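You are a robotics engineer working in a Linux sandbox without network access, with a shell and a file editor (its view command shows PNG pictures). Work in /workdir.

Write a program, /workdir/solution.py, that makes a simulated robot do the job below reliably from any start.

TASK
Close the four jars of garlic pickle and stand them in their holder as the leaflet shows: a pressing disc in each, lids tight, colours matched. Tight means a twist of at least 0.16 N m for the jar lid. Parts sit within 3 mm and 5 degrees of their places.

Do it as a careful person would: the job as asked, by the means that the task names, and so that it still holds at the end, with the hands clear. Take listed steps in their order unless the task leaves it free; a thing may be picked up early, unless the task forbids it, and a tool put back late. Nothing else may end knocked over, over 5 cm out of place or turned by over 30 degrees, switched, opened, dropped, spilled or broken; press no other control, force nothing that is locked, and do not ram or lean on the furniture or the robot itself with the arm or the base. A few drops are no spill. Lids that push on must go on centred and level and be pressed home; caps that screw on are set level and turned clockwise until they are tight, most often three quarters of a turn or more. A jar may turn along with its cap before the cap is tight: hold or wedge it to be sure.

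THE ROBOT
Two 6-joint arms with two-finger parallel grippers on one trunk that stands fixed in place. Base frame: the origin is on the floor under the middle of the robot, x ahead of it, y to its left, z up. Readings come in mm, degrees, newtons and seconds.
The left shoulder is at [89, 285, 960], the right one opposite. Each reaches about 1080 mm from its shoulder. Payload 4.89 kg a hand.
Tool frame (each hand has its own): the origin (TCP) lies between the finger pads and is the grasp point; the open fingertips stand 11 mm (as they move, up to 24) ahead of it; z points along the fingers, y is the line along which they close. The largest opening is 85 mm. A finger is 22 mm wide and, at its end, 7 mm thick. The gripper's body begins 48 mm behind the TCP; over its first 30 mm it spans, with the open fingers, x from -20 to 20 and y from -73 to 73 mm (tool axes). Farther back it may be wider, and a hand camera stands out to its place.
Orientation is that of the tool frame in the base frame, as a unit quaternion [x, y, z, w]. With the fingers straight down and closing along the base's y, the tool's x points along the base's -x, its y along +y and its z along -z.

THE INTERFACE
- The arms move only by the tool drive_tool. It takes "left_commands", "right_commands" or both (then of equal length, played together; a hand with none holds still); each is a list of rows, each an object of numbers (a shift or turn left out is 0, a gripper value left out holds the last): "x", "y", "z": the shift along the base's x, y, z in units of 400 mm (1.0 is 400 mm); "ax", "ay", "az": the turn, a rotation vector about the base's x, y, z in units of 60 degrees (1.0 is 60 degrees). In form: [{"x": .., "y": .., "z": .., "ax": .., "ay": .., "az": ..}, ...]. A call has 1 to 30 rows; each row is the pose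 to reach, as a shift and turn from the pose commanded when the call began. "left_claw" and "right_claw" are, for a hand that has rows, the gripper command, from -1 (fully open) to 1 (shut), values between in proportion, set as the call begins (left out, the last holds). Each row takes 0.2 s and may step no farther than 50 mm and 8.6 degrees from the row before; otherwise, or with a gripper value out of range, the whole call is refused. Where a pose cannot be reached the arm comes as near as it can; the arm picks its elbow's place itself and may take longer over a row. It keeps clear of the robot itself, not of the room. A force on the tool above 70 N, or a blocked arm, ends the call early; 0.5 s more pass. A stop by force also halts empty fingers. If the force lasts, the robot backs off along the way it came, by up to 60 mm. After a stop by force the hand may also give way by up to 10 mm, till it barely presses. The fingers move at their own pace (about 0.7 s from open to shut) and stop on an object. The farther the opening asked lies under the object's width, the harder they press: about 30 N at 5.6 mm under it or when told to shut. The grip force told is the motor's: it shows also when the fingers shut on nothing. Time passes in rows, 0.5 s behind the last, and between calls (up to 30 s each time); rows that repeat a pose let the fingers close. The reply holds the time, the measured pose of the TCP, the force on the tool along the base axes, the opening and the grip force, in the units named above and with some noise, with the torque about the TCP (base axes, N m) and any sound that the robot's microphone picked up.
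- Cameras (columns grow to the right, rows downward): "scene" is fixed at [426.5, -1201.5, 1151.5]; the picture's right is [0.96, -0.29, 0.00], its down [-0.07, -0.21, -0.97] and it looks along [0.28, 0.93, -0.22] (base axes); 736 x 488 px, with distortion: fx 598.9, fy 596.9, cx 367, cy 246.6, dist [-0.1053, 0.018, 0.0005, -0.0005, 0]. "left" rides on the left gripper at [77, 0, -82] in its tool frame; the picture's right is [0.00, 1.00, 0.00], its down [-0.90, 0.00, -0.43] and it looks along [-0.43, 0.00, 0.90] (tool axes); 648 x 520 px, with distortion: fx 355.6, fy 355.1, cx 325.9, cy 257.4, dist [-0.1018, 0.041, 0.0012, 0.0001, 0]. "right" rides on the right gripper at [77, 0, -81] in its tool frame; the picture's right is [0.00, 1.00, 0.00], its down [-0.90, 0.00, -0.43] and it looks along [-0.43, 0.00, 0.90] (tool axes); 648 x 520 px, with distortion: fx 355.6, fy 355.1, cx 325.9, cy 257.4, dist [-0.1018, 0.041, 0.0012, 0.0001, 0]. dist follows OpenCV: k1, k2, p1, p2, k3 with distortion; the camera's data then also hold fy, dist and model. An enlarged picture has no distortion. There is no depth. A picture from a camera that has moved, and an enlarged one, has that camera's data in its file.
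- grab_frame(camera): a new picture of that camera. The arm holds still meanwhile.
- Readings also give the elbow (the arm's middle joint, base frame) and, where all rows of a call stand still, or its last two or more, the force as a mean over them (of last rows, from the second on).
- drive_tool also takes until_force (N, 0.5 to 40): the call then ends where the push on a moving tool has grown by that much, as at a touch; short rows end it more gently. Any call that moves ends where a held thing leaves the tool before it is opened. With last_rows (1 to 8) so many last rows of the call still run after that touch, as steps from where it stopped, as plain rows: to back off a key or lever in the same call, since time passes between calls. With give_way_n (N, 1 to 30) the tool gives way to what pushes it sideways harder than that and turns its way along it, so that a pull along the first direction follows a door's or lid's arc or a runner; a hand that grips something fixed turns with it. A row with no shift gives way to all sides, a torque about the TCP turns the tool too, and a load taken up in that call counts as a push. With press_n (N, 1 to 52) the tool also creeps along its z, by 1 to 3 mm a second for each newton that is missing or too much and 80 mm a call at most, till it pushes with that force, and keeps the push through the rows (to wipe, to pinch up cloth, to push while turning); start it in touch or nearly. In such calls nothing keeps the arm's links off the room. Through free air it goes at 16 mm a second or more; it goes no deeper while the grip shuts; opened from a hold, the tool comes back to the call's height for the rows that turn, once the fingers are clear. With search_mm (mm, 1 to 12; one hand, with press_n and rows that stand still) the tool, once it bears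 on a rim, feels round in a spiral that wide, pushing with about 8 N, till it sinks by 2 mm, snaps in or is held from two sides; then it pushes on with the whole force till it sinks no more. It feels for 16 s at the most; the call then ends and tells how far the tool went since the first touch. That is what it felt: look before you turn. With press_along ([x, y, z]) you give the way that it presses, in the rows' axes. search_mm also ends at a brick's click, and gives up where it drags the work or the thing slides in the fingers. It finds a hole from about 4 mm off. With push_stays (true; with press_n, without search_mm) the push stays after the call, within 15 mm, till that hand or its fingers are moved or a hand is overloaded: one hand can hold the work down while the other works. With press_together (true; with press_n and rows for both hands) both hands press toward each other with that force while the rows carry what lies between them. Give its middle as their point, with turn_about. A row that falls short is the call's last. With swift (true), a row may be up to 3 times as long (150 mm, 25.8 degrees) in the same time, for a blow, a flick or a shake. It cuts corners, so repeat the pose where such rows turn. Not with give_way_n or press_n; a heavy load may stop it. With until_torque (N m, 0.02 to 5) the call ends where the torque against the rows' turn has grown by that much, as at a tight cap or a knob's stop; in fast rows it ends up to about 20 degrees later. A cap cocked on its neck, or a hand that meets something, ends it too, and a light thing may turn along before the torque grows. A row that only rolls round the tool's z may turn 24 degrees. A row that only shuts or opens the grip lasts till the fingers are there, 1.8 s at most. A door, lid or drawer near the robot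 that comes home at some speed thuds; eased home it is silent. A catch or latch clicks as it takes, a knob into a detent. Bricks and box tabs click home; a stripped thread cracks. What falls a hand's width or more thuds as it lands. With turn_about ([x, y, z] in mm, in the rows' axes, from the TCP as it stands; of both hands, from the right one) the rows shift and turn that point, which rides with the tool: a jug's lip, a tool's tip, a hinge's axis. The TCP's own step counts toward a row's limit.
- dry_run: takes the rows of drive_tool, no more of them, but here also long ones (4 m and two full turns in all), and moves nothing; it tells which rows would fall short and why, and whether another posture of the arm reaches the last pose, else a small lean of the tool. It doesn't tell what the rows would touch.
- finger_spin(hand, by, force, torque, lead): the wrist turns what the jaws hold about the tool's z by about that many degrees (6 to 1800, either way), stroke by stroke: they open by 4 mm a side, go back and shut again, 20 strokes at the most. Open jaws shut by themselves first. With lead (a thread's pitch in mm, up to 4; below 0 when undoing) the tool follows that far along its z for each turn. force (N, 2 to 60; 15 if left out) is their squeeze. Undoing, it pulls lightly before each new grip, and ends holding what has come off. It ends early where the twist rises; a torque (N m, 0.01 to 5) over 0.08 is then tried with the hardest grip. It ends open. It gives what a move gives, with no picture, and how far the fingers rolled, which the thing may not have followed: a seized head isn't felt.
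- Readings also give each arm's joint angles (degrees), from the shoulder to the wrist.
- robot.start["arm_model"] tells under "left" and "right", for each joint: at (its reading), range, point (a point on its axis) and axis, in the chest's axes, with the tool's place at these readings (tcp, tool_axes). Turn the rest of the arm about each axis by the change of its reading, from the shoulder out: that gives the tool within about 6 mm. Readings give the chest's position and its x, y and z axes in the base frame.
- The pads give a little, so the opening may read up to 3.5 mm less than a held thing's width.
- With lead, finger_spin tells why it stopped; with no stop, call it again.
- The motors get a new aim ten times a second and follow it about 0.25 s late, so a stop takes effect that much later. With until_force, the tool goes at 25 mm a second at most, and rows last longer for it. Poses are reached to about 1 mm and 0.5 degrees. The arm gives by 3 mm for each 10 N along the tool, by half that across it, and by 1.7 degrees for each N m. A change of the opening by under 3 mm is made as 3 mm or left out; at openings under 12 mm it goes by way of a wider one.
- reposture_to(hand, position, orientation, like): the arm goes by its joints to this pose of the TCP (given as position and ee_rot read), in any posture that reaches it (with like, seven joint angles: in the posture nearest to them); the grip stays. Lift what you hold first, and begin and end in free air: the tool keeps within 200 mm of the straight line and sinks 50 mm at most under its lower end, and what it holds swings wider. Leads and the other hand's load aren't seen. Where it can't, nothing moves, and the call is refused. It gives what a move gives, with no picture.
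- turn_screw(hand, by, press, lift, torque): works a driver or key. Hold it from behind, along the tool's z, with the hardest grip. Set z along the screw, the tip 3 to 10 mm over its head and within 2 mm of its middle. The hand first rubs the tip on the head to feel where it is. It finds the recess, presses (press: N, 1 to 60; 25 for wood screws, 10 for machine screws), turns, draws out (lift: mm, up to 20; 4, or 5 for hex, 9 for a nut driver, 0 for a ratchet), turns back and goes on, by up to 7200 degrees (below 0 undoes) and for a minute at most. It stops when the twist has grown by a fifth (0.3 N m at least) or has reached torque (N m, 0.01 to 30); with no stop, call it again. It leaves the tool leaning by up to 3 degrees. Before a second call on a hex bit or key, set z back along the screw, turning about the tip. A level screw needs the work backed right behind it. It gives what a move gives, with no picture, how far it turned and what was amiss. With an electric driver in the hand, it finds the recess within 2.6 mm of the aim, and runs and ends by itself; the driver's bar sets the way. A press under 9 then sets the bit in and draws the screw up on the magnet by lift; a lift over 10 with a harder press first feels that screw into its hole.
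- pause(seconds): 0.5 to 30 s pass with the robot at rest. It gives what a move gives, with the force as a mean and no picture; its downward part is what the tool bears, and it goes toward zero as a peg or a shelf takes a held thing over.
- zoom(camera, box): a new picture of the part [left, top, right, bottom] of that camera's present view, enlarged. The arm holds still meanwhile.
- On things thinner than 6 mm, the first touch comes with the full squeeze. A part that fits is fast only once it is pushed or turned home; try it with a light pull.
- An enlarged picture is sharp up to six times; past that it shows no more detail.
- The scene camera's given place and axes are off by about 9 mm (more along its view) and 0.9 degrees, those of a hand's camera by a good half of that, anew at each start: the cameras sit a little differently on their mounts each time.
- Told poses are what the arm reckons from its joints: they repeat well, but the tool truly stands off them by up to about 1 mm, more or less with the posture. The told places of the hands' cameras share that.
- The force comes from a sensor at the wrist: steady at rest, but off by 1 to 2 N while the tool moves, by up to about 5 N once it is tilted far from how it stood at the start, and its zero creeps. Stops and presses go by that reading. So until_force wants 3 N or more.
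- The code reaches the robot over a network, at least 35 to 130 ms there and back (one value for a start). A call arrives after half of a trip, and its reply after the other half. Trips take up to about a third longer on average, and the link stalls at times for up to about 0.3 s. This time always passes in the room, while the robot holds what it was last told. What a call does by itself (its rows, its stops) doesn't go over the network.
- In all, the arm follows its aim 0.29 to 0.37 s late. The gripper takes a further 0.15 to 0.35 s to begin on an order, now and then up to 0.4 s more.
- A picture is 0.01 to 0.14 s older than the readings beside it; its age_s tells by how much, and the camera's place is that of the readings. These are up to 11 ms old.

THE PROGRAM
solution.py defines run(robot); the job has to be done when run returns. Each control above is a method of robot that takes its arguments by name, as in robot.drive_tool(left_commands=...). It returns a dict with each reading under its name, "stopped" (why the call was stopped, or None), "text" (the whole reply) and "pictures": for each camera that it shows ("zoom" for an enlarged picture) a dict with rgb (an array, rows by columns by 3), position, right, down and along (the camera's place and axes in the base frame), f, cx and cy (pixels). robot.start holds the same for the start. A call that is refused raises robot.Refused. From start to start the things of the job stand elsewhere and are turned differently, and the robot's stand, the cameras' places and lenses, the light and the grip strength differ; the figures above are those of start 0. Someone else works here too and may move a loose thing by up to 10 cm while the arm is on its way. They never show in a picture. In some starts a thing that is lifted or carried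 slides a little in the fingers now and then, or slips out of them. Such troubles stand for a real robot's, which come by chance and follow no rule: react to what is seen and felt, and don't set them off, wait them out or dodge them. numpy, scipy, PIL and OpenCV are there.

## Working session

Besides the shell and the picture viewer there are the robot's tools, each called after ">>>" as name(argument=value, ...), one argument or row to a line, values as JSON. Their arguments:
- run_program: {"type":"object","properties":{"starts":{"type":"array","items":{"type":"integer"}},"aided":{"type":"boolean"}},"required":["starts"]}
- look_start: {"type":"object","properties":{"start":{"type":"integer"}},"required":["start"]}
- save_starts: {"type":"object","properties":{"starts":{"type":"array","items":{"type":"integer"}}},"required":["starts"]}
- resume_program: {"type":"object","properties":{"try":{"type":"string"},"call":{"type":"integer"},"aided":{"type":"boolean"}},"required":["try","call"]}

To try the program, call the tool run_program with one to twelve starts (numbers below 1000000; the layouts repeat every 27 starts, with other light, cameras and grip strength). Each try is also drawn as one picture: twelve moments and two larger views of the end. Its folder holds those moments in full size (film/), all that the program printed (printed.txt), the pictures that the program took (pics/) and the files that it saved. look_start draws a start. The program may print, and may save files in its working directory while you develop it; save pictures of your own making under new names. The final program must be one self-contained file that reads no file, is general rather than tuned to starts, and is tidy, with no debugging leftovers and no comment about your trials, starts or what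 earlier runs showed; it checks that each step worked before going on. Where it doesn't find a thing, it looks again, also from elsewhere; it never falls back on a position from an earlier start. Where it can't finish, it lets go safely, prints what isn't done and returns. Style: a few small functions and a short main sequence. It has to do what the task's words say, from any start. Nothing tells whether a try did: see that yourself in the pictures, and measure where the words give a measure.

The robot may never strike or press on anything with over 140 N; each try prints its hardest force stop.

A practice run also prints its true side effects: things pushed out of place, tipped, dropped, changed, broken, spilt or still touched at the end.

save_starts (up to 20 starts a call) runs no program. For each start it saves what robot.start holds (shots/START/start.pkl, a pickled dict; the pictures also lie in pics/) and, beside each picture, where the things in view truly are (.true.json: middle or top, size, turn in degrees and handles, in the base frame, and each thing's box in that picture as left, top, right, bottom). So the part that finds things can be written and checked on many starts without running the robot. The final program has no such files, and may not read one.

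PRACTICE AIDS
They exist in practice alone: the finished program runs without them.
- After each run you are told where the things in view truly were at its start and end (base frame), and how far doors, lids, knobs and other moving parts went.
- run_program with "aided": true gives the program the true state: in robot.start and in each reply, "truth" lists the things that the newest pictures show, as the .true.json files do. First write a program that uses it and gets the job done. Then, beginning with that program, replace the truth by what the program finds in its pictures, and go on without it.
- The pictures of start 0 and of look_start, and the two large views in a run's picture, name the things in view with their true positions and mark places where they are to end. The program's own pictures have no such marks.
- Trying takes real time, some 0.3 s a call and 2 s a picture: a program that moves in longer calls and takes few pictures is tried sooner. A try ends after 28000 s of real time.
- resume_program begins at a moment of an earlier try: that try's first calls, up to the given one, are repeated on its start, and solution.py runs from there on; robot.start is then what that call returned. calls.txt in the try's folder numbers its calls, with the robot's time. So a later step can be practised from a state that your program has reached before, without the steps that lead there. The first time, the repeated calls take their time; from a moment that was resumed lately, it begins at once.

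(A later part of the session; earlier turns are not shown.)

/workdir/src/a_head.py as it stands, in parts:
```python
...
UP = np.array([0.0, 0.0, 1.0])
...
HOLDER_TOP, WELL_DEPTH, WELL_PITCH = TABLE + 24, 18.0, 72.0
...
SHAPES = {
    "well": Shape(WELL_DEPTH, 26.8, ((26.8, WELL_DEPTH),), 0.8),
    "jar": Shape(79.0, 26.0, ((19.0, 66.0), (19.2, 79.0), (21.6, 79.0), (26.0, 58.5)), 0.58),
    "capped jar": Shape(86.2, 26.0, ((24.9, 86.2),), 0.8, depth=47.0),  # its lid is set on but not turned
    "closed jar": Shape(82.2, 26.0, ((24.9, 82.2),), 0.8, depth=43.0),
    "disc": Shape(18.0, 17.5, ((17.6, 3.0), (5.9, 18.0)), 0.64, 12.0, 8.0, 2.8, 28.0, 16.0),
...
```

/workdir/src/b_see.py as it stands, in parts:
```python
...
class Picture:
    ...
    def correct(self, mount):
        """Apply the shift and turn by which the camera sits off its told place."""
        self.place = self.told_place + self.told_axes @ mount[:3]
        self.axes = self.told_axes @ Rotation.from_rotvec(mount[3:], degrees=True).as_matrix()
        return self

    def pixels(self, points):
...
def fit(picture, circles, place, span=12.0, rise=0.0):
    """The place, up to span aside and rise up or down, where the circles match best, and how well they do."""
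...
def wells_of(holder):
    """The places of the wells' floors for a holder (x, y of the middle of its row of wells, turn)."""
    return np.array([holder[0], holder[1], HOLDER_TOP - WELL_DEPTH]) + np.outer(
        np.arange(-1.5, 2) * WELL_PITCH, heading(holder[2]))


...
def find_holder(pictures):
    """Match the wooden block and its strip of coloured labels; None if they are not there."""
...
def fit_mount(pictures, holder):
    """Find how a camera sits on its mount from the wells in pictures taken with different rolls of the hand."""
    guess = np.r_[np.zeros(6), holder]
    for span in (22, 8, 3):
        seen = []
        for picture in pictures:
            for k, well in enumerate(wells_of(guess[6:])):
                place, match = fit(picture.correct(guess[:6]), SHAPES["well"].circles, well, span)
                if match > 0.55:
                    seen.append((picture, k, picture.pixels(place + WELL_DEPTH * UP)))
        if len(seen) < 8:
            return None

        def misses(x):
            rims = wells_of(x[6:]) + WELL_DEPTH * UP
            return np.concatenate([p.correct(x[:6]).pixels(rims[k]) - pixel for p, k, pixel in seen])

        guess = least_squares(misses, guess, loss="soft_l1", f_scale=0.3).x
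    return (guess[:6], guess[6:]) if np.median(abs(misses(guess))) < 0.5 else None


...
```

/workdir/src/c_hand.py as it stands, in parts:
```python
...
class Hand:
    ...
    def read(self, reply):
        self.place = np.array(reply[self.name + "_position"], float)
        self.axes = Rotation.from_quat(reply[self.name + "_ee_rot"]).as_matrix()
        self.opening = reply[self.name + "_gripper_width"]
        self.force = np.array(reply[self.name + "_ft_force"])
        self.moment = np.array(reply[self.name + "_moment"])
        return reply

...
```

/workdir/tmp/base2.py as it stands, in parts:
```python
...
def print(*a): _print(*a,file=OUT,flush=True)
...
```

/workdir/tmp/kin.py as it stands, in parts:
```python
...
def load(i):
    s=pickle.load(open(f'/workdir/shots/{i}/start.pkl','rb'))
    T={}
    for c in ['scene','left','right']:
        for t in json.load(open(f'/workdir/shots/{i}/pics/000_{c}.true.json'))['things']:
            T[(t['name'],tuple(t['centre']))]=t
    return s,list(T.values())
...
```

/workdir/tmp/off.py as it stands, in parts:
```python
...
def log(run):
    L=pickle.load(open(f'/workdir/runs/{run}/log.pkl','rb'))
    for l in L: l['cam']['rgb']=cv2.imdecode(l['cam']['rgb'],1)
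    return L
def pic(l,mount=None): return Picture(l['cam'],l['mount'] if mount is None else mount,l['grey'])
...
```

```bash
cd /workdir; cat src/c_hand.py src/d_job.py
```

```text
# ---------------------------------------------------------------- moving

class Setback(Exception):
    """A step did not go as it should."""


def orientation(angles):
    """The tool's axes with the fingers leaning toward an azimuth by a tilt, and rolled about themselves.

    At roll 0 the camera is under the leaning hand, at 180 over it; the fingers close level in both.
    """
    azimuth, tilt, roll = angles
    return Rotation.from_euler("ZYZ", [azimuth, -tilt, roll], degrees=True).as_matrix() @ np.diag([-1.0, 1.0, -1.0])


def fingertip(opening):
    """How far the fingertips stand ahead of the TCP."""
    return 11 + 0.93 * (np.sqrt(57.15 ** 2 - (opening / 2 - 4.9) ** 2) - 43)


def grasp_point(shape, place, angles):
    """The TCP that puts the pads of a leaning hand across the middle of a thing."""
    tilt, tip = np.radians(angles[1]), fingertip(shape.width)
    corner = place + (shape.height - shape.depth) * UP - shape.bite / np.tan(tilt) * heading(angles[0])
    return corner + (tip * np.cos(tilt) + 11 * np.sin(tilt)) * UP - (
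        tip * np.sin(tilt) - 11 * np.cos(tilt)) * heading(angles[0])


def hand_spheres(opening):
    """Spheres (x, y, z, radius) in the tool frame that cover the fingers, the gripper and its camera."""
    half, tip = opening / 2, fingertip(opening)
    links = [((half + 4, tip - 4), (half + 6, tip - 30), 7, 4.5), ((half + 8, tip - 30), (half + 26, tip - 51), 7, 7),
             ((half + 26, tip - 51), (62, -76), 7, 7), ((half + 8, tip - 45), (13, -77), 13, 7),
             ((14, -85), (14, -100), 0, 30), ((0, -125), (0, -242), 0, 42)]
    spheres = [(x, side * y, z, radius) for start, end, wide, radius in links for y, z in np.linspace(start, end, 5)
               for x in {-wide, wide} for side in (-1, 1)]
    return np.array(spheres + [(82, 0, -105, 22)] + [(-42, y, z, 16) for y in (-13, 13) for z in (-100, -120)])


class Hand:
    CAMERA = np.array([77.0, 0.0, -81.5])

    def __init__(self, robot, name):
        self.robot, self.name, self.side = robot, name, 1 if name == "left" else -1
        self.shoulder = np.array(robot.start["arm_model"][name]["point"][0]) + robot.start["chest position"]
        self.read(robot.start)
        self.angles = np.array([0.0, 0.0, np.degrees(np.arctan2(-self.axes[0, 1], self.axes[1, 1]))])
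        self.mount, self.grey = np.zeros(6), None
        self.view = None  # the camera's place and axes in the tool frame, with its lens

    def read(self, reply):
        self.place = np.array(reply[self.name + "_position"], float)
        self.axes = Rotation.from_quat(reply[self.name + "_ee_rot"]).as_matrix()
        self.opening = reply[self.name + "_gripper_width"]
        self.force = np.array(reply[self.name + "_ft_force"])
        self.moment = np.array(reply[self.name + "_moment"])
        return reply

    def own(self, azimuth, tilt, roll=180):
        """Angles given for the left hand, mirrored for the right."""
        return np.array([self.side * azimuth, tilt, self.side * roll], float)

    def drive(self, steps, opening=None, **options):
        """Drive through steps (shift, turn) from the present pose. Tells why it stopped early, if it did."""
        if opening is not None:
            options[self.name + "_claw"] = 1 - 2 * opening / 85
        rows = [dict(zip(("x", "y", "z", "ax", "ay", "az"), [*shift / 400, *turn / 60])) for shift, turn in steps]
        reply = self.read(self.robot.drive_tool(**{self.name + "_commands": rows}, **options))
        dbg_reply(self, reply)  # DBG
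        return reply["stopped"]

    def move(self, place, angles=None, step=40.0, **options):
        """Go along a straight line. Tells why it stopped early, if it did."""
        angles = self.angles if angles is None else angles
        count = int(max(np.linalg.norm(place - self.place) / step, abs(angles - self.angles).sum() / 7.5)) + 1
        path = list(zip(np.linspace(self.place, place, count + 1), np.linspace(self.angles, angles, count + 1)))[1:]
        for first in range(0, count, 20):
            part = path[first:first + 20]
            stopped = self.drive([(p - self.place, Rotation.from_matrix(orientation(a) @ self.axes.T).as_rotvec(True))
                                  for p, a in part + part[-1:]], **options)
            self.angles = min([self.angles] + [a for _, a in part], key=lambda a: abs(orientation(a) - self.axes).sum())
            if stopped:
                return stopped
        self.angles = angles
        return None

    def turn(self, centre, angle, step, sink=0.0, **options):
        """Swing the leaning hand round an upright axis, along the lids' thread and lower by sink."""
        turns = np.linspace(0, angle, int(abs(angle) / step) + 2)[1:]
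        steps = [((THREAD_PITCH * turn / 360 - sink) * UP, turn * UP) for turn in [*turns, angle]]
        stopped = self.drive(steps, turn_about=(centre - self.place).tolist(), **options)
        self.angles = np.r_[np.degrees(np.arctan2(self.axes[1, 2], self.axes[0, 2])), self.angles[1:]]
        return stopped

    def stay(self, **options):
        self.drive([(np.zeros(3), np.zeros(3))] * 2, **options)

    def go(self, place, angles=None, **options):
        """Move through free air."""
        stopped = self.move(np.array(place, float), angles, **options)
        if stopped or np.linalg.norm(self.place - place) > 6:
            raise Setback(f"the {self.name} hand did not get there: {stopped}")

    def grip(self, opening):
        self.drive([(np.zeros(3), np.zeros(3))], opening)

    def holds(self, thing):
        return abs(self.opening - thing.shape.width + 0.5) < 3

    def rise(self, height):
        if self.place[2] < height - 1:
            self.move(np.r_[self.place[:2], height])

    def picture(self, around=None, radius=0.0):
        """A whole picture, or an enlarged one of what lies within the radius of some points."""
        if around is None:
            data = self.robot.grab_frame(camera=self.name)["pictures"][self.name]
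            if self.grey is None:
                self.grey = np.median(data["rgb"][:300].reshape(-1, 3), 0)
            self.view = Picture(data, self.mount, self.grey), self.place, self.axes
            dbg_pic(self, data)  # DBG
            return Picture(data, self.mount, self.grey)
        last, place, axes = self.view
        points = (np.reshape(around, (-1, 1, 3)) + RING * radius).reshape(-1, 3)
        pixels = last.pixels((points - self.place) @ self.axes @ axes.T + place)
        size = np.array(last.rgb.shape[1::-1])
        half = np.clip((np.ptp(pixels, axis=0) / size).max(), 0.2, 1) * size / 2
        middle = np.clip((pixels.min(0) + pixels.max(0)) / 2, half, size - half)
        box = np.r_[middle - half, middle + half].round().astype(int).tolist()
        data = self.robot.zoom(camera=self.name, box=box)["pictures"]["zoom"]
        dbg_pic(self, data)  # DBG
        return Picture(data, self.mount, self.grey)

    def wrist(self, place, angles):
        """Spheres round the wrist's first joint at this pose, or None if the arm cannot take it."""
        axes = orientation(angles)
        centre = place - 242 * axes[:, 2] - self.shoulder
        bearing = np.degrees(np.arctan2(centre[1], centre[0]) + self.side * np.arcsin(134 / np.hypot(*centre[:2])))
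        across = heading(bearing + 90)
        link = np.cross(axes[:, 2], across)
        link /= np.linalg.norm(link)
        joint = centre - 100 * link
        roll = np.degrees(np.arctan2(axes[:, 0] @ across, axes[:, 0] @ link))
        if np.hypot(joint @ heading(bearing), joint[2]) > 808 or self.side * roll > -11:
            return None
        return np.c_[self.shoulder + joint + np.outer([0, 50, 100, 145], self.side * across), np.full(4, 55)]

    def crowding(self, shape, place, angles, obstacles):
        """How near the hand comes to groups of columns (x, y, radius, top) at a grasp: 0 is free, inf out of reach."""
        tcp = grasp_point(shape, place, angles)
        wrist = self.wrist(tcp, angles)
        if wrist is None or self.wrist(np.r_[tcp[:2], TRAVEL], angles) is None:
            return np.inf
        spheres = hand_spheres(shape.opening)
        spheres = np.r_[np.c_[tcp + spheres[:, :3] @ orientation(angles).T, spheres[:, 3]], wrist][:, None]
        cost = 0.0
        for columns in obstacles:
            aside = np.linalg.norm(spheres[..., :2] - columns[:, :2], axis=-1) - columns[:, 2]
            gaps = np.hypot(np.maximum(aside, 0), np.maximum(spheres[..., 2] - columns[:, 3], 0)) - spheres[..., 3]
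            cost += (10 - gaps.min(initial=10)) ** 2
        return cost


# ---------------------------------------------------------------- handling

def close_up(hand, shape, place, margin):
    """An enlarged picture of a thing that is within a margin of a place."""
    return hand.picture(place + np.outer([0, shape.height], UP), shape.radius + margin + 4)


def measure(hand, thing, guess, span=12.0, rise=0.0, doubt=0.0):
    """A thing's exact place, up to span aside from a guess and rise above or below it."""
    place, match = fit(close_up(hand, thing.shape, guess, span), thing.shape.circles, guess, span, rise)
    dbg_fit("look", thing, guess, place, match)  # DBG
    if match < thing.shape.match + doubt:
        raise Setback(f"the {thing} is not where it should be")
    return place


def check_grip(hand, thing):
    if not hand.holds(thing):
        raise Setback(f"the {thing} is not between the fingers")


def hover(hand, thing, angles):
    """Bring the open fingers to a little above a thing."""
    tcp = grasp_point(thing.shape, thing.place, angles)
    hand.go(np.r_[tcp[:2], TRAVEL], angles, opening=thing.shape.opening)
    hand.go(tcp + (thing.shape.depth + 16) * UP, step=25)


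def straddle(hand, thing):
    """Lower the hovering fingers round a thing."""
    tcp = grasp_point(thing.shape, thing.place, hand.angles)
    hand.go(tcp + (thing.shape.depth + 8) * UP)
    hand.move(tcp, step=4, until_force=4)
    if hand.place[2] > tcp[2] + 3:
        raise Setback(f"the fingers met something over the {thing}")


def pick_up(hand, thing, angles):
    """Grip a thing and tell where it sits in the tool frame."""
    hover(hand, thing, angles)
    thing.place = measure(hand, thing, thing.place)
    straddle(hand, thing)
    hand.grip(0)
    check_grip(hand, thing)
    place, match = fit(close_up(hand, thing.shape, thing.place, 3), thing.shape.circles, thing.place, 3)
    dbg_fit("held", thing, thing.place, place, match)  # DBG
    return (place - hand.place) @ hand.axes


def in_fingers(hand, thing, held):
    """Where a thing is now that sat at a place in the tool frame, for it may have slid between the fingers."""
    check_grip(hand, thing)
    guess = hand.place + hand.axes @ held
    picture = close_up(hand, thing.shape, guess, 8)
    (_, unmoved), *others = (fit(picture, thing.shape.circles, guess, *room) for room in ((0.3, 0), (0.3, 14), (6, 10)))
    place, match = max(others, key=lambda found: found[1])
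    dbg_fit("held", thing, guess, place if match > unmoved + 0.08 else guess, match, unmoved)  # DBG
    return place if match > unmoved + 0.08 else guess


def set_down(hand, thing, held, place, angles, entry):
    """Lower what the hand holds to a place; over the last entry mm it has to fit."""
    hand.go(np.r_[(place - orientation(angles) @ held)[:2], TRAVEL], angles)
    held = (in_fingers(hand, thing, held) - hand.place) @ hand.axes
    tcp = place - orientation(angles) @ held
    hand.go(tcp + (entry + 10) * UP, step=25)
    hand.move(tcp - 4 * UP, step=2.2, until_force=4)
    dbg("down", thing, hand.place - tcp, hand.force)  # DBG

    def is_down():
        return hand.place[2] < tcp[2] + 2 or in_fingers(hand, thing, held)[2] < place[2] + 1 + entry / 4

    for easing in ({}, {"search_mm": 4}):
        if is_down():
            return
        hand.stay(press_n=9, press_along=[0, 0, -1], **easing)
        dbg("searched", easing, hand.place - tcp, hand.force)  # DBG
    if thing.kind != "lid" and not is_down():  # a lid stays, for lifting it would lift its jar
        raise Setback(f"the {thing} does not go down")


def let_go(hand, thing):
    hand.grip(thing.shape.release)
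    hand.move(hand.place + (thing.shape.depth + 6) * UP, step=10)
    hand.rise(TRAVEL)


def screw(hand, lid, sweep):
    """Turn a straddled lid clockwise, stroke by stroke, until it is felt to bear the twist SNUG."""
    start = hand.angles
    for _ in range(12):
        rest = hand.moment[2]
        hand.grip(0)
        check_grip(hand, lid)
        hand.turn(lid.place, -sweep, 4.0, sink=1.0, until_torque=0.15)
        dbg("stroke", hand.angles[0].round(), hand.force, round(hand.moment[2] - rest, 2))  # DBG
        for _ in range(int(hand.angles[0] - start[0] + sweep)):
            hand.turn(lid.place, -1.0, 2.0)
            dbg("  fine", hand.angles[0].round(1), hand.force, round(hand.moment[2] - rest, 2))  # DBG
            if hand.moment[2] - rest > SNUG:
                break
        twist, turned = hand.moment[2] - rest, start[0] - hand.angles[0]
        hand.grip(lid.shape.release)
        lid.place = lid.place - THREAD_PITCH * turned / 360 * UP
        if twist > SNUG:
            return
        hand.turn(lid.place, turned, 7.5)
        hand.go(grasp_point(lid.shape, lid.place, start), start)
    raise Setback(f"the {lid} does not get tight")


# ---------------------------------------------------------------- the job

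STAND_OFF = 70.0  # how far short of a seat a laden hand stays to see it
TILTS = (25, 32, 40, 47, 54)
AZIMUTHS = np.arange(10, -111, -8.0)  # for the left hand
BENCH = np.array([670.0, 30.0, TABLE])  # where both hands have room round one jar


class Job:
    def __init__(self, robot):
        self.robot = robot
        self.hands = self.left, self.right = Hand(robot, "left"), Hand(robot, "right")
        self.holder = self.leaflet = None
        self.things = {(kind, colour): Thing(kind, colour) for kind in ("jar", "disc", "lid") for colour in COLOURS}

    def well(self, colour):
        return Thing("well", colour, wells_of(self.holder)[COLOURS.index(colour)])

    def park(self, hand):
        if np.linalg.norm(hand.place[:2] - [560, hand.side * 430]) > 10:
            hand.rise(TRAVEL)
            hand.go([560, hand.side * 430, TABLE + 270], hand.own(-30, 20, abs(hand.angles[2])), opening=85)

    def use(self, hand):
        """Get the other hand out of this one's way."""
        self.park(self.right if hand is self.left else self.left)
        hand.rise(TRAVEL)

    def calibrate(self, hand):
        """Find the holder, and from its wells how this hand's camera sits."""
        self.use(hand)
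        for x, y in ((720, 100), (680, 0), (760, 200)):
            hand.go([x, 45 + hand.side * y, TABLE + 310], hand.own(0, 15, 0), opening=85)
            holder = find_holder([hand.picture()])
            if holder is None:
                continue
            pictures = []
            for angles in (hand.own(-15, 15, -70), hand.own(-15, 20, 80), hand.own(-45, 25)):
                sight = hand.CAMERA + 250 * np.array([-0.27, 0, 0.96])
                hand.go([holder[0], holder[1] + hand.side * 35, HOLDER_TOP] - orientation(angles) @ sight, angles)
                pictures.append(hand.picture())
            found = fit_mount(pictures, holder)
            if found:
                hand.mount, self.holder = found
                dbg("mount", hand.name, *found)  # DBG
                return
        raise Setback("the holder is not to be seen")

    def scan(self, hand, shift):
        self.use(hand)
        pictures = []
        for x, y in ((590, 110), (730, 90), (860, 100), (860, 370), (730, 390), (590, 370)):
            hand.go([x - shift / 2, 45 + hand.side * (y + shift), TABLE + 310], hand.own(y / 12 - 45, 25), opening=85)
            pictures.append(hand.picture())
            dbg_tag("scan")  # DBG
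        return pictures

    def survey(self, shift=0):
        """Look over the whole table with both hands, from places that are shifted by so much."""
        pictures = []
        for hand in self.hands:
            if not hand.mount.any():
                self.calibrate(hand)
            pictures += self.scan(hand, shift)
        holder = find_holder(pictures)
        dbg("holder", holder, self.holder)  # DBG
        if holder is not None and abs(wells_of(holder) - wells_of(self.holder)).max() > 6:
            self.holder = holder
        for jar in self.things.values():
            if jar.seated:
                jar.place = self.well(jar.colour).place
        self.leaflet = find_leaflet(pictures, self.holder)
        along, across = holder_axes(self.holder, GRID)
        free = ((abs(along) > 160) | (abs(across + 8) > 56)) & ~self.leaflet
        find_loose(pictures, free, [thing for thing in self.things.values() if not thing.seated])
        dbg_survey(self)  # DBG

    def obstacles(self, exempt):
        """Everything on the table but what stands at one place, as groups of upright columns (x, y, radius, top)."""
        groups = [np.array([[*t.place[:2], t.shape.radius, t.place[2] + t.shape.height]]) for t in self.things.values()
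                  if t.place is not None and np.linalg.norm(t.place[:2] - exempt[:2]) > 15]
        along, across = holder_axes(self.holder, GRID)
        block = ((abs(along) < 150) & (abs(across + 8) < 46)) * (HOLDER_TOP - TABLE)
        for heights in (block, np.minimum(np.cumsum(self.leaflet, 0) * CELL * 1.4, 270)):
            cells, tops = GRID[::4, ::4], heights[::4, ::4]
            groups.append(np.c_[cells[tops > 0][:, :2], np.full((tops > 0).sum(), 4), TABLE + tops[tops > 0]])
        return groups

    def plan(self, shape, *places):
        """The hand, and its angles at each place, that carry a thing upright with the most room."""
        best = (np.inf,)
        for tilt in TILTS:
            for hand in self.hands:
                cost, poses = 1.5 * (tilt - TILTS[0]) - 0.01 * hand.side * sum(p[1] - 45 for p in places), []
                for place in places:
                    if cost >= best[0]:
                        break
                    obstacles = self.obstacles(place)
                    costs = [hand.crowding(shape, place, hand.own(azimuth, tilt), obstacles) + 0.02 * abs(azimuth + 45)
                             for azimuth in AZIMUTHS]
                    cost += min(costs)
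                    poses.append(hand.own(AZIMUTHS[np.argmin(costs)], tilt))
                if cost < best[0]:
                    best = (cost, hand, *poses)
        if best[0] == np.inf:
            raise Setback("it is out of reach")
        dbg("plan", round(best[0], 1), best[1].name, *best[2:])  # DBG
        self.use(best[1])
        return best[1:]

    def carry(self, thing, seat, rise=0.0, entry=0.0):
        """Move a thing to a rise over a seat's place, or else leave it where it was; then look that it is there."""
        if thing.place is None:  # not on the table, so it may have got there already
            hand, angles = self.plan(thing.shape, seat.place + rise * UP)
            hand.go(np.r_[seat.place[:2], TRAVEL], angles, opening=thing.shape.opening)
            thing.place = measure(hand, thing, seat.place + rise * UP, span=6, doubt=0.1)
            return
        hand, at_thing, at_seat = self.plan(thing.shape, thing.place, seat.place + rise * UP)
        thing.seated = False
        try:
            held = pick_up(hand, thing, at_thing)
            try:
                hand.go(hand.place + 24 * UP, step=8)
                check_grip(hand, thing)
                hand.go(np.r_[hand.place[:2], TRAVEL], step=25)
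                check_grip(hand, thing)
                if seat.kind in SHAPES:
                    hand.go(np.r_[seat.place[:2], TRAVEL] - STAND_OFF * heading(at_seat[0]), at_seat)
                    seat.place = measure(hand, seat, seat.place)
                set_down(hand, thing, held, seat.place + rise * UP, at_seat, entry)
            except Setback:
                if hand.holds(thing):
                    hand.rise(TRAVEL)
                    set_down(hand, thing, held, thing.place, at_thing, WELL_DEPTH)
                raise
        finally:
            let_go(hand, thing)
        thing.place = measure(hand, thing, seat.place + rise * UP, span=6)

    def stand_jar(self, colour):
        jar = self.things["jar", colour]
        self.carry(jar, self.well(colour), entry=WELL_DEPTH)
        jar.seated = True

    def add_disc(self, colour):
        self.carry(self.things["disc", colour], self.things["jar", colour], PICKLE_LEVEL, 19.0)
        del self.things["disc", colour]

    def add_lid(self, colour):
        jar = self.things["jar", colour]
        self.carry(self.things["lid", colour], jar, LID_LOOSE, 7.0)
        del self.things["lid", colour]
        jar.kind = "capped jar"

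    def tighten(self, colour):
        """Take a jar out to where the right hand can hold it while the left turns its lid."""
        jar, left, right = self.things["jar", colour], self.left, self.right
        if jar.place is None:
            self.stand_jar(colour)
        if np.linalg.norm(jar.place - BENCH) > 15:
            self.carry(jar, Thing("bench", "", BENCH))
        lid = Thing("lid", colour, jar.place + (LID_LOOSE - 2) * UP)
        self.use(left)
        hover(left, lid, left.own(-65, TILTS[0]))
        lid.place = measure(left, lid, lid.place, rise=4)
        angles = right.own(-80, 50, 0)
        along = orientation(angles)[:, 2]
        tcp = np.r_[lid.place[:2], TABLE + 35] - 8 * along
        aside = tcp - 100 * along + [0, -80, 80]
        right.go(aside, angles, opening=80)
        try:
            right.go(tcp - 70 * along)
            right.move(tcp, step=5, until_force=5)
            right.grip(0)
            dbg("hold", right.place - tcp, right.opening, right.force)  # DBG
            check_grip(right, jar)
            lid.place = measure(left, lid, lid.place, span=6, rise=2)
            straddle(left, lid)
            screw(left, lid, sweep=60.0)
        finally:
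            left.grip(lid.shape.opening)
            right.grip(80)
            right.move(tcp - 70 * along, step=15)
            right.go(aside)
            right.go([560, -430, TABLE + 270], right.own(-30, 20))
            left.move(np.r_[left.place[:2], TABLE + 130], step=10)
        if measure(left, lid, lid.place, span=6, rise=6)[2] > TABLE + LID_TIGHT + 2.5:
            raise Setback(f"the {lid} is stiff but not down")
        jar.kind = "closed jar"


def run(robot):
    job = Job(robot)
    steps = [(step, colour) for step in (job.stand_jar, job.add_disc, job.add_lid) for colour in COLOURS]
    steps += [(step, colour) for colour in COLOURS for step in (job.tighten, job.stand_jar)]
    for step, colour in steps:
        for shift in (0, 0, 40, -40):
            try:
                dbg("==", step.__name__, colour)  # DBG
                if job.leaflet is None:
                    job.survey(shift)
                step(colour)
                break
            except (Setback, robot.Refused) as setback:
                dbg("SETBACK", setback)  # DBG
                dbg_truth(job, None)  # DBG
                for hand in job.hands:
                    hand.rise(TRAVEL)
                job.leaflet = None
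        else:
            print("gave up", step.__name__, colour)
            return
    for hand in job.hands:
        job.park(hand)
```

```bash
cd /workdir; cat src/z_dbg.py; cat tmp/t15.py tmp/off.py tmp/an.py tmp/t11.py; ls runs
```

```text
import pickle, time
np.set_printoptions(precision=1, suppress=True, linewidth=200)
OUT = open("out.txt", "w"); LOG = []; STATE = {"clock": 0, "truth": None, "calls": 0}
def dbg(*a): print(f"{STATE['clock']:.0f}", *a, file=OUT, flush=True)
class Spy:
    def __init__(s, robot): s._r = robot; s.start = robot.start; s.Refused = robot.Refused
    def __getattr__(s, n):
        def call(**k):
            r = getattr(s._r, n)(**k); STATE["calls"] += 1
            if "clock" in r: STATE["clock"] = r["clock"]
            if n in ("grab_frame", "zoom"): STATE["truth"] = r.get("truth")
            return r
        return call
def dbg_reply(hand, r):
    extra = {k: v for k, v in r.items() if not k.startswith(("left", "right", "chest", "text", "truth", "pictures", "clock", "stopped"))}
    st = r["stopped"]
    if st and ("as much as was asked" in st or "amount asked" in st) and "(hand" not in st: st = None
    if extra or st: dbg("  !", hand.name, f"call {STATE['calls']}", st or "", extra or "")
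def dbg_pic(hand, data):
    d = dict(data); d["rgb"] = cv2.imencode(".png", data["rgb"])[1]
    LOG.append(dict(hand=hand.name, cam=d, mount=hand.mount, grey=hand.grey, place=hand.place, axes=hand.axes, angles=hand.angles, opening=hand.opening, truth=STATE["truth"], call=STATE["calls"]))
def nearest(kind, place):
    T = [t for t in STATE["truth"] or [] if t["name"].endswith(kind.split()[-1])]
    return min(T, key=lambda t: np.hypot(*(np.array(t["centre"][:2]) - place[:2]))) if T else None
def versus(kind, place):
    t = nearest(kind, place)
    return "" if t is None else f"err {place - [*t['centre'][:2], t['foot_top_z'][0]]} tilt {t['tilt']} yaw {t['yaw']:.0f}"
def dbg_fit(tag, thing, guess, place, strength, un=None):
    LOG[-1].update(tag=tag, kind=thing.kind, colour=thing.colour, guess=guess, found=place)
    dbg(f"{tag}#{len(LOG)-1} c{STATE['calls']}", thing, place, "moved", place - guess, f"s {strength:.2f}" + (f" was {un:.2f}" if un else ""), versus(thing.kind, place))
def dbg_tag(t): LOG[-1]["tag"] = t
def dbg_survey(job):
    dbg(f"survey#{len(LOG)-1}", [(t.kind, t.colour, int(t.place[0]), int(t.place[1])) for t in job.things.values() if t.place is not None and not t.seated])
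def dbg_truth(job, place):
    T = job.robot.grab_frame(camera="scene").get("truth") or []
    dbg("truth", [(t["name"].split()[-1], *[int(x) for x in t["centre"]], int(t["yaw"]), t["tilt"]) for t in T if place is None or np.hypot(*(np.array(t["centre"][:2]) - place[:2])) < 20])
_run = run
def run(robot):
    t = time.time()
    try: _run(Spy(robot))
    finally:
        dbg("end; calls", STATE["calls"], "real", round(time.time() - t)); pickle.dump(LOG, open("log.pkl", "wb"))
exec(open('/workdir/tmp/t11.py').read().split("if __name__")[0])
for run in sys.argv[1:]:
    L=log(run); 
    for idx in ((1,2,3),(11,12,13)):
        P=[pic(L[i],np.zeros(6)) for i in idx]; h=find_holder([pic(L[idx[0]-1],np.zeros(6))]); 
        ms=[fit(pic(L[i],L[idx[2]+1]['mount']),SHAPES['well'].circles,w,10)[1] for i in idx for w in wells_of(h)]
        r=fit_mount(P,h); print(run,np.sort(ms)[[0,1,6]], r and r[0]-L[idx[2]+1]['mount'],end=' ')
    P,T=surveys(run)[0]; h=r[1]; lf=find_leaflet(P,h); a,c=holder_axes(h,GRID); free=((abs(a)>160)|(abs(c+8)>56))&~lf
    near=lambda c,r: np.linalg.norm(GRID[...,:2]-c[:2],axis=-1)<r
    sc=roundness(P,'solid',24,60)*free; tr=[]
    for t in T:
        if t['name'].endswith('jar'): c=t['centre']; m=sc*near(c,25); tr.append(f"{m.max():.2f}/{np.linalg.norm(GRID.reshape(-1,3)[m.argmax(),:2]-c[:2]):.0f}"); sc=sc*~near(c,46)
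    for t in T:
        if t['name'].endswith('lid'): sc=sc*~near(t['centre'],47)
    print('\n    ',*tr,f'false {sc.max():.2f}',GRID.reshape(-1,3)[sc.argmax(),:2],'leaflet x',GRID[lf][:,0].min(),'y',GRID[lf][:,1].min(),GRID[lf][:,1].max())
import pickle,time,sys,glob
exec(open('/workdir/src/a_head.py').read()+open('/workdir/src/b_see.py').read())
sys.path.insert(0,'/workdir/tmp')
np.set_printoptions(precision=2,suppress=True,linewidth=200)
def log(run):
    L=pickle.load(open(f'/workdir/runs/{run}/log.pkl','rb'))
    for l in L: l['cam']['rgb']=cv2.imdecode(l['cam']['rgb'],1)
    return L
def pic(l,mount=None): return Picture(l['cam'],l['mount'] if mount is None else mount,l['grey'])
def sheet(ims,cols,w,out='/workdir/tmp/m.png',tags=None):
    R=[]
    for i,im in enumerate(ims):
        im=cv2.resize(np.ascontiguousarray(im[...,::-1]),(w,int(w*ims[0].shape[0]/ims[0].shape[1])),interpolation=cv2.INTER_AREA)
        cv2.putText(im,str(tags[i] if tags else i),(3,13),0,.45,(0,255,255)); R.append(im)
    while len(R)%cols: R.append(R[0]*0)
    cv2.imwrite(out,np.vstack([np.hstack(R[i:i+cols]) for i in range(0,len(R),cols)]))
def draw(l,circles,place,col=(0,255,255),im=None):
    p=pic(l); im=l['cam']['rgb'].copy() if im is None else im
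    for r,h in circles:
        for u in p.pixels(place+h*UP+RING[::2]*r): cv2.circle(im,(int(u[0]*16),int(u[1]*16)),12,col,-1,cv2.LINE_AA,4)
    return im
def true(l,kind,near):
    T=[t for t in l['truth'] if t['name'].endswith(kind)]
    t=min(T,key=lambda t:np.hypot(*(np.array(t['centre'][:2])-near[:2]))); return np.array([*t['centre'][:2],t['foot_top_z'][0]])
import sys,re,numpy as np
def nums(s): return [float(x) for x in re.findall(r'-?\d+\.?\d*',s)]
LIM={'jar':.68,'disc':.76,'lid':.95,'well':.95}
for run in sys.argv[1:]:
    print('#####',run); step=''; shown=True; n=0; last=None
    for l in open(f'/workdir/runs/{run}/out.txt'):
        l=l.rstrip(); bad=False
        if ' == ' in l: step=l; shown=False; continue
        if any(k in l for k in ('SETBACK','searched',' ! ','end;','NOTE')): bad=True
        elif ' plan ' in l: bad=nums(l.split('plan')[1])[0]>45
        elif ' look#' in l or ' held#' in l:
            s=float(re.search(r' s (\S+)',l)[1]); m=nums(l.split('moved')[1].split(']')[0]); t=re.search(r'tilt (\d+)',l)
            e=nums(l.split('err')[1].split(']')[0]) if 'err' in l else [0,0,0]; k=l.split(' [')[0].split()[-1]
            bad=s<LIM[k] or max(map(abs,m[:2]))>5 or abs(m[2])>2.5 or max(abs(e[0]),abs(e[1]))>2.9 or abs(e[2])>2.5 or (t and int(t[1])>1)
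        elif ' down ' in l: bad=max(map(abs,nums(l.split('[')[1].split(']')[0])))>1.6
        elif ' found ' in l: bad=float(l.split()[-1])<(0.66 if 'solid' in l else .85)
        if bad:
            if not shown: print(step); shown=True
            n+=1
            if n<14 or 'end;' in l: print('  ',re.sub(r' +',' ',l)[:150])
exec(open('/workdir/tmp/off.py').read())
def surveys(run):
    L=log(run); S=[l for l in L if l.get('tag')=='scan']; out=[]
    for i in range(0,len(S)-11,12):
        T={(t['name'],*t['centre']):t for l in S[i:i+12] for t in l['truth'] or []}
        out.append(([pic(l) for l in S[i:i+12]],list(T.values())))
    return out
if __name__=='__main__':
    ims=[]
    for run in sys.argv[1:]:
        P,T=surveys(run)[0]; lf=find_leaflet(P)
        im=np.nan_to_num(np.nanmedian([p.sample(GRID+742*UP) for p in P],0))*140; im[...,2]+=lf*80
        ims.append(np.clip(im,0,255).astype(np.uint8)[::-1,::-1])
    sheet(ims,2,560)
003_start4
004_start1
005_start1
005_start22
005_start4
005_start6
006_start1
007_start1
008_start1
009_start1
010_start1
011_start1
012_start1
013_start1
014_start1
015_start1
016_start0
016_start22
016_start6
017_start0
017_start22
017_start6
018_start0
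018_start13
018_start18
018_start19
018_start3
018_start4
018_start7
018_start9
019_start0
020_start0
021_start0
```

```bash
cd /workdir; cat > tmp/t16.py <<'E'
exec(open('/workdir/tmp/off.py').read())
def dbg(*a): pass
for run in sys.argv[1:]:
    L=log(run)
    print(run,[(i,l['hand'][0],l.get('tag')) for i,l in enumerate(L[:22]) if l.get('tag')!='scan'])
    for idx in ((1,2,3),(11,12,13)):
        m=L[idx[2]+1]['mount']
        P=[pic(L[i],np.zeros(6)) for i in idx]; h=find_holder([pic(L[idx[0]-1],np.zeros(6))]); 
        guess=np.r_[np.zeros(6),h]
        print(' mount',m,'h',h)
        for span in (22,8,3):
            seen=[];ms=[]
            for picture in P:
                for k, well in enumerate(wells_of(guess[6:])):
                    place, match = fit(picture.correct(guess[:6]), SHAPES["well"].circles, well, span); ms.append(match)
                    if match > 0.55: seen.append((picture, k, picture.pixels(place + WELL_DEPTH * UP)))
            def misses(x):
                rims = wells_of(x[6:]) + WELL_DEPTH * UP
                return np.concatenate([p.correct(x[:6]).pixels(rims[k]) - pixel for p, k, pixel in seen])
            guess = least_squares(misses, guess, loss="soft_l1", f_scale=0.3).x
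            print('  ',span,np.array(ms),np.median(abs(misses(guess))).round(2),guess[:6]-m)
E
python3 tmp/t16.py 018_start0 018_start9
```

```text
018_start0 [(0, 'l', None), (1, 'l', None), (2, 'l', None), (3, 'l', None), (10, 'r', None), (11, 'r', None), (12, 'r', None), (13, 'r', None), (20, 'l', 'look'), (21, 'l', 'held')]
 mount [-2.32  4.53  8.7   0.11  0.62 -0.06] h [898.  42. -94.]
   22 [1.11 1.08 1.03 0.99 1.   1.03 1.04 0.26 0.73 0.76 0.83 0.93] 0.12 [-0.81 -0.64 -0.04 -0.15  0.15  0.21]
   8 [1.25 1.17 1.09 1.02 1.1  1.17 1.19 0.36 1.19 1.18 1.17 1.16] 0.09 [ 0.29  0.09 -0.09  0.02 -0.06 -0.03]
   3 [1.25 1.17 1.08 1.01 1.1  1.17 1.21 0.36 1.19 1.18 1.17 1.16] 0.11 [ 0.35  0.15 -0.03  0.03 -0.07 -0.05]
 mount [ -8.1    4.68 -11.93  -0.1   -0.69  -0.4 ] h [900.  56. -94.]
   22 [0.5  0.47 0.48 0.44 0.7  0.68 0.63 0.59 0.5  0.52 0.51 0.52] 0.1 [ 8.35 -4.13 -2.32  0.35 -0.23 -2.37]
   8 [0.29 0.28 0.29 0.34 0.74 1.27 1.29 1.21 1.09 1.17 1.26 1.3 ] 0.03 [-0.47 -0.87 -0.26 -0.26  0.1  -0.24]
   3 [1.15 1.25 1.33 1.32 0.85 1.31 1.29 1.24 1.29 1.29 1.29 1.31] 0.11 [-0.06 -0.26 -0.12 -0.07  0.03 -0.11]
018_start9 [(0, 'l', None), (1, 'l', None), (2, 'l', None), (3, 'l', None), (10, 'r', None), (11, 'r', None), (12, 'r', None), (13, 'r', None), (20, 'r', 'look'), (21, 'r', 'held')]
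 mount [-5.04  0.27  1.58 -0.11  0.31  0.05] h [844.  52. -90.]
   22 [1.28 1.22 1.17 1.08 1.19 1.25 1.29 0.46 1.24 1.2  1.21 1.22] 0.04 [ 0.32  0.13  0.06  0.02 -0.05 -0.14]
   8 [1.3  1.23 1.16 1.08 1.2  1.26 1.29 0.46 1.26 1.23 1.23 1.24] 0.03 [-0.06 -0.02 -0.04 -0.    0.    0.09]
   3 [1.3  1.23 1.17 1.08 1.2  1.26 1.29 0.46 1.26 1.23 1.23 1.23] 0.01 [-0.08 -0.11  0.02 -0.02  0.01  0.07]
 mount [ 2.38  4.38 -5.49 -0.01  0.22  0.15] h [840.  46. -90.]
   22 [0.68 0.74 0.81 0.83 0.42 0.57 0.58 0.61 0.88 0.88 0.92 0.89] 0.05 [-0.17 -0.18 -0.06 -0.03  0.08 -0.09]
   8 [0.86 0.94 1.06 1.13 0.43 1.1  1.07 1.02 1.03 1.06 1.1  1.11] 0.11 [-0.06  0.05 -0.13  0.    0.01 -0.02]
   3 [0.87 0.94 1.06 1.14 0.43 1.1  1.07 1.01 1.04 1.06 1.1  1.11] 0.09 [-0.52  0.28 -0.09  0.05  0.1   0.11]
```

```bash
cd /workdir; python3 - <<'E'
s=open('src/b_see.py').read()
s=s.replace("for span in (22, 8, 3):","for span, least in ((22, 0.35), (12, 0.45), (6, 0.6), (3, 0.7)):").replace("if match > 0.55:","if match > least:")
open('src/b_see.py','w').write(s)
E
python3 tmp/t15.py 018_start{0,3,4,7,9,13,18,19} 017_start{6,22} 2>&1 | tail -32; grep -n -A45 '== tighten red' runs/018_start7/out.txt | cut -c1-150 | tail -36; ls runs/018_start7
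```

```text
018_start0 [0.36 1.01 1.17] [ 0.01  0.02 -0.09  0.   -0.02  0.09] 018_start0 [0.85 1.16 1.29] [ 0.17  0.03  0.01 -0.01 -0.01 -0.14] 
     0.76/1 0.77/1 0.82/2 0.84/0 false 0.48 [1010. -100.] leaflet x 988.0 y -130.0 378.0
018_start3 [0.28 1.1  1.25] [ 0.02 -0.09 -0.07 -0.02  0.02 -0.11] 018_start3 [0.61 0.81 1.06] [-0.06  0.4  -0.19  0.08  0.04 -0.14] 
     0.80/2 0.73/4 0.75/2 0.67/6 false 0.47 [1050.  -50.] leaflet x 1052.0 y -70.0 330.0
018_start4 [0.51 1.16 1.27] [ 0.07 -0.04 -0.03 -0.01 -0.02  0.02] 018_start4 [0.56 1.11 1.3 ] [-1.23  0.33 -0.59  0.06  0.35 -0.43] 
     0.76/2 0.77/1 0.82/1 0.78/4 false 0.50 [1084. -128.] leaflet x 1072.0 y -166.0 254.0
018_start7 [0.58 1.07 1.21] [ 0.02  0.24 -0.1   0.05 -0.02  0.07] 018_start7 [0.39 1.14 1.29] [-0.26  0.16  0.03  0.03  0.02  0.19] 
     0.71/2 0.77/1 0.75/1 0.73/1 false 0.51 [1050.  146.] leaflet x 1062.0 y -234.0 162.0
018_start9 [0.46 1.08 1.23] [-0.15  0.07  0.    0.01  0.03 -0.  ] 018_start9 [0.43 0.86 1.06] [-0.11 -0.03 -0.12 -0.01  0.04 -0.1 ] 
     0.72/1 0.78/1 0.71/1 0.60/3 false 0.56 [1090.  -80.] leaflet x 1090.0 y -104.0 310.0
018_start13 [0.26 0.89 1.06] [ 0.13  0.03 -0.14 -0.   -0.03  0.01] 018_start13 [0.76 1.08 1.27] [ 0.2  -0.19  0.03 -0.04 -0.05  0.02] 
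     0.77/1 0.79/1 0.80/0 0.83/0 false 0.56 [1058. -198.] leaflet x 1056.0 y -242.0 178.0
018_start18 [0.56 1.17 1.29] [-0.31  0.02  0.15  0.    0.09 -0.07] 018_start18 [0.35 0.94 1.16] [-0.15 -0.1  -0.09 -0.02  0.05 -0.11] 
     0.67/1 0.81/2 0.79/1 0.81/0 false 0.67 [1020.  316.] leaflet x 998.0 y -236.0 190.0
018_start19 [0.29 1.18 1.26] [ 0.02 -0.09 -0.05 -0.03 -0.01  0.03] 018_start19 [0.77 0.84 1.24] [-0.05  0.1   0.04  0.02  0.01 -0.02] 
     0.72/2 0.80/1 0.74/0 0.78/0 false 0.51 [1094.  304.] leaflet x 1106.0 y -72.0 344.0
017_start6 [0.55 1.07 1.22] [-0.2   0.04 -0.1   0.    0.04  0.05] 017_start6 [0.85 0.86 0.91] [-0.53 -0.31 -0.43 -0.17 -0.04 -0.52] Traceback (most recent call last):
  File "/workdir/tmp/t15.py", line 8, in <module>
    P,T=surveys(run)[0]; h=r[1]; lf=find_leaflet(P,h); a,c=holder_axes(h,GRID); free=((abs(a)>160)|(abs(c+8)>56))&~lf
        ~~~~~~~~~~~~^^^
IndexError: list index out of range
177-584 stroke -125.0 [ 0.7 -0.2  1.8] 0.2
178-595 stroke -125.0 [-0.2 -0.3  2. ] 0.22
179-607 stroke -125.0 [0.8 0.2 2.3] 0.16
180-618 stroke -124.0 [ 2.5 -0.4  1.6] 0.17
181-619   fine -125.0 [ 0.5 -0.6  2.4] 0.17
182-630 stroke -125.0 [3.4 1.5 1.2] 0.16
183-641 stroke -105.0 [ 1.3  1.6 -0.8] 0.02
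184-642   fine -104.8 [ 2.   0.9 -1. ] 0.13
185-643   fine -105.7 [ 1.6  0.9 -1.5] 0.25
186-644   fine -106.7 [ 1.4  1.4 -0.5] 0.22
187-645   fine -107.7 [ 1.7  0.8 -1.4] 0.23
188-646   fine -108.5 [ 1.2  1.5 -1.5] 0.25
189-647   fine -110.1 [ 0.8  1.  -1.4] 0.28
190-648   fine -110.6 [ 1.7  0.8 -1.5] 0.26
191-649   fine -111.6 [ 1.4  1.  -1.3] 0.26
192-650   fine -112.6 [ 0.8  1.1 -1. ] 0.32
193-651   fine -114.0 [ 0.9  0.9 -0.7] 0.36
194-669 look#125 c447 red lid [670.1  30.3 809.3] moved [ 0.1  0.6 -0.3] s 0.84 err [0.1 0.3 0.3] tilt 0 yaw -62
195-669 == stand_jar red
196-669 plan -0.9 left [-46.  25. 180.] [-46.  25. 180.]
197-675 look#126 c451 red closed jar [669.8  29.8 740. ] moved [0.  0.3 0. ] s 0.82 err [-0.2 -0.2  0. ] tilt 0 yaw -107
198-681 held#127 c455 red closed jar [670.2  29.8 740. ] moved [0.4 0.  0. ] s 0.83 err [ 0.2 -0.2  0. ] tilt 0 yaw -107
199-687 look#128 c459 red well [861.9 154.6 746. ] moved [-0.1  1.   0. ] s 0.80 
200-688 held#129 c461 red closed jar [862.1 154.3 856. ] moved [ 0.4 -0.3  0.7] s 0.82 err [ 0.1 -0.7  1. ] tilt 1 yaw -107
201-694 down red closed jar [ 0.5 -0.3  0.7] [ 1.4  1.8 -0.6]
202-698 look#130 c467 red closed jar [861.4 154.6 746. ] moved [-0.5  0.   0. ] s 0.76 err [-0.6 -0.4  0. ] tilt 0 yaw -107
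203-698 == tighten yellow
204-698 plan 0.3 left [-70.  25. 180.] [-46.  25. 180.]
205-701 look#131 c470 yellow capped jar [870.6  83.8 746. ] moved [-1.1  0.8  0. ] s 0.82 err [-0.4 -0.2  0. ] tilt 0 yaw -131
206-708 held#132 c474 yellow capped jar [870.6  83.4 746. ] moved [ 0.  -0.4  0. ] s 0.83 err [-0.4 -0.6  0. ] tilt 0 yaw -131
207-714 held#133 c478 yellow capped jar [669.9  30.4 855.4] moved [ 0.6  0.2 -0.5] s 0.87 err [-0.1 -0.6  0.4] tilt 0 yaw -107
208-718 down yellow capped jar [ 0.4 -0.4 -0.1] [ 1.9  2.2 -1.3]
209-722 look#134 c484 yellow capped jar [669.7  29.5 740. ] moved [-0.3 -0.5  0. ] s 0.84 err [-0.3 -0.5  0. ] tilt 0 yaw -107
210-725 look#135 c487 yellow lid [669.8  29.5 813.2] moved [0.1 0.  2.5] s 0.84 err [-0.2 -0.5  0.2] tilt 0 yaw -68
211-741 hold [ 0.9 -0.4  0.4] 51.4 [0.  1.3 0.7]
212-741 look#136 c493 yellow lid [670.1  29.6 812.9] moved [ 0.3  0.1 -0.3] s 0.84 err [ 0.1 -0.4 -0.1] tilt 0 yaw -68
calls.txt
film
film.png
log.pkl
out.txt
pics
printed.txt
solution.py
```

```bash
cd /workdir; cat > tmp/yaw.py <<'E'
import pickle,sys,numpy as np
for run in sys.argv[1:]:
    L=pickle.load(open(f'/workdir/runs/{run}/log.pkl','rb')); R={}
    for l in L:
        if l.get('tag')=='look' and l['kind'] in('lid','closed jar','capped jar') and l['truth']:
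            near=lambda k:min([t for t in l['truth'] if t['name'].endswith(k)] or [None],key=lambda t:0 if t is None else np.hypot(*(np.array(t['centre'][:2])-l['found'][:2])))
            a,b=near('lid'),near('jar')
            if a and b and np.hypot(*(np.array(a['centre'][:2])-b['centre'][:2]))<5: R.setdefault(l['colour'],[]).append(((a['yaw']-b['yaw'])%360,a['centre'][2]-b['centre'][2]))
    print(run,*[f"{c[0]}: short {(v[-1][0]-v[0][0]+180)%360-180:.1f} dz {v[0][1]-v[-1][1]:.1f};" for c,v in R.items()])
E
python3 tmp/yaw.py 018_start{7,9,13}; python3 - <<'E'
import pickle
L=pickle.load(open('/workdir/runs/018_start7/log.pkl','rb'))
print(L[130]['truth'])
E
grep -E 'stroke|fine' runs/018_start9/out.txt | awk '{printf "%s %s %s | ", substr($2,1,1),$3,$NF} END{print ""}' | cut -c1-1500; cat runs/018_start7/printed.txt | tail -20
```

```text
018_start7 r: short 11.0 dz 4.0; y: short 13.0 dz 4.0; g: short 11.0 dz 4.0; b: short 11.0 dz 4.0;
018_start9 r: short 0.0 dz 4.0; y: short 0.0 dz 4.0; g: short 0.0 dz 4.0; b: short 0.0 dz 4.0;
018_start13 r: short 8.0 dz 4.0; y: short 0.0 dz 4.0; g: short 1.0 dz 4.0; b: short 6.0 dz 4.0;
[{'name': 'wooden jar holder', 'centre': [867.0, 47.0, 752.0], 'size': [300.0, 92.0, 24.0], 'yaw': -83.0, 'tilt': 0, 'foot_top_z': [740.0, 764.0]}, {'name': 'pickle jar', 'centre': [862.0, 155.0, 785.0], 'size': [52.0, 52.0, 79.0], 'yaw': -107.0, 'tilt': 0, 'foot_top_z': [746.0, 825.0]}, {'name': 'pressing disc', 'centre': [888.0, -58.0, 815.0], 'size': [35.0, 35.0, 18.0], 'yaw': -101.0, 'tilt': 0, 'foot_top_z': [806.0, 824.0]}, {'name': 'pickle jar', 'centre': [871.0, 84.0, 785.0], 'size': [52.0, 52.0, 79.0], 'yaw': -131.0, 'tilt': 0, 'foot_top_z': [746.0, 825.0]}, {'name': 'pressing disc', 'centre': [863.0, 156.0, 815.0], 'size': [35.0, 35.0, 18.0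], 'yaw': -101.0, 'tilt': 0, 'foot_top_z': [806.0, 824.0]}, {'name': 'pickle jar', 'centre': [880.0, 12.0, 785.0], 'size': [52.0, 52.0, 79.0], 'yaw': -135.0, 'tilt': 0, 'foot_top_z': [746.0, 825.0]}, {'name': 'pressing disc', 'centre': [880.0, 12.0, 815.0], 'size': [35.0, 35.0, 18.0], 'yaw': -123.0, 'tilt': 0, 'foot_top_z': [806.0, 824.0]}, {'name': 'pickle jar', 'centre': [888.0, -59.0, 785.0], 'size': [52.0, 52.0, 79.0], 'yaw': -47.0, 'tilt': 0, 'foot_top_z': [746.0, 825.0]}, {'name': 'pressing disc', 'centre': [871.0, 83.0, 815.0], 'size': [35.0, 35.0, 18.0], 'yaw': -73.0, 'tilt': 0, 'foot_top_z': [806.0, 824.0]}, {'name': 'jar lid', 'centre': [862.0, 155.0, 822.0], 'size': [50.0, 50.0, 14.0], 'yaw': -62.0, 'tilt': 0, 'foot_top_z': [815.0, 828.0]}, {'name': 'jar lid', 'centre': [871.0, 84.0, 826.0], 'size': [50.0, 50.0, 14.0], 'yaw': -91.0, 'tilt': 0, 'foot_top_z': [819.0, 832.0]}, {'name': 'jar lid', 'centre': [880.0, 12.0, 826.0], 'size': [50.0, 50.0, 14.0], 'yaw': -96.0, 'tilt': 0, 'foot_top_z': [819.0, 832.0]}, {'name': 'jar lid', 'centre': [888.0, -59.0, 826.0], 'size': [50.0, 50.0, 14.0], 'yaw': -92.0, 'tilt': 0, 'foot_top_z': [819.0, 832.0]}, {'name': 'leaflet', 'centre': [1205.0, -11.0, 873.0], 'size': [420.0, 193.0, 265.0], 'yaw': -75.0, 'tilt': 0, 'foot_top_z': [740.0, 1005.0]}]
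s -125.0 0.02 | s -124.0 -0.03 | s -124.0 -0.03 | s -125.0 -0.04 | s -125.0 -0.03 | s -120.0 -0.38 | f -120.7 -0.08 | f -121.1 0.06 | f -122.2 0.21 | f -123.3 0.21 | s -66.0 -0.25 | f -66.1 -0.01 | f -66.8 0.21 | f -67.8 0.34 | f -68.7 0.32 | f -69.3 0.73 | s -125.0 -0.04 | s -124.0 -0.02 | s -124.0 -0.04 | s -124.0 -0.02 | f -125.2 -0.05 | s -125.0 0.0 | s -121.0 -0.34 | f -121.5 -0.04 | f -122.1 0.24 | f -123.2 0.22 | s -65.0 -0.31 | f -65.9 0.0 | f -66.5 0.21 | f -67.1 0.59 | s -126.0 -0.05 | s -123.0 0.01 | f -124.3 0.0 | s -124.0 -0.05 | s -125.0 -0.04 | s -124.0 -0.03 | s -118.0 -0.25 | f -118.6 0.04 | f -119.3 0.25 | f -120.4 0.34 | f -121.5 0.34 | f -122.6 0.34 | f -123.7 0.32 | s -67.0 -0.32 | f -67.1 -0.03 | f -67.9 0.19 | f -68.9 0.27 | f -69.6 0.5 | s -124.0 -0.05 | f -125.4 -0.04 | s -124.0 -0.03 | s -124.0 -0.07 | f -124.6 -0.08 | s -124.0 -0.05 | s -124.0 -0.06 | s -118.0 -0.28 | f -118.5 -0.09 | f -119.1 0.11 | f -120.1 0.27 | f -121.4 0.26 | f -122.1 0.28 | f -123.2 0.25 | s -65.0 -0.32 | f -65.6 -0.02 | f -66.3 0.16 | f -67.4 0.55 | 
```

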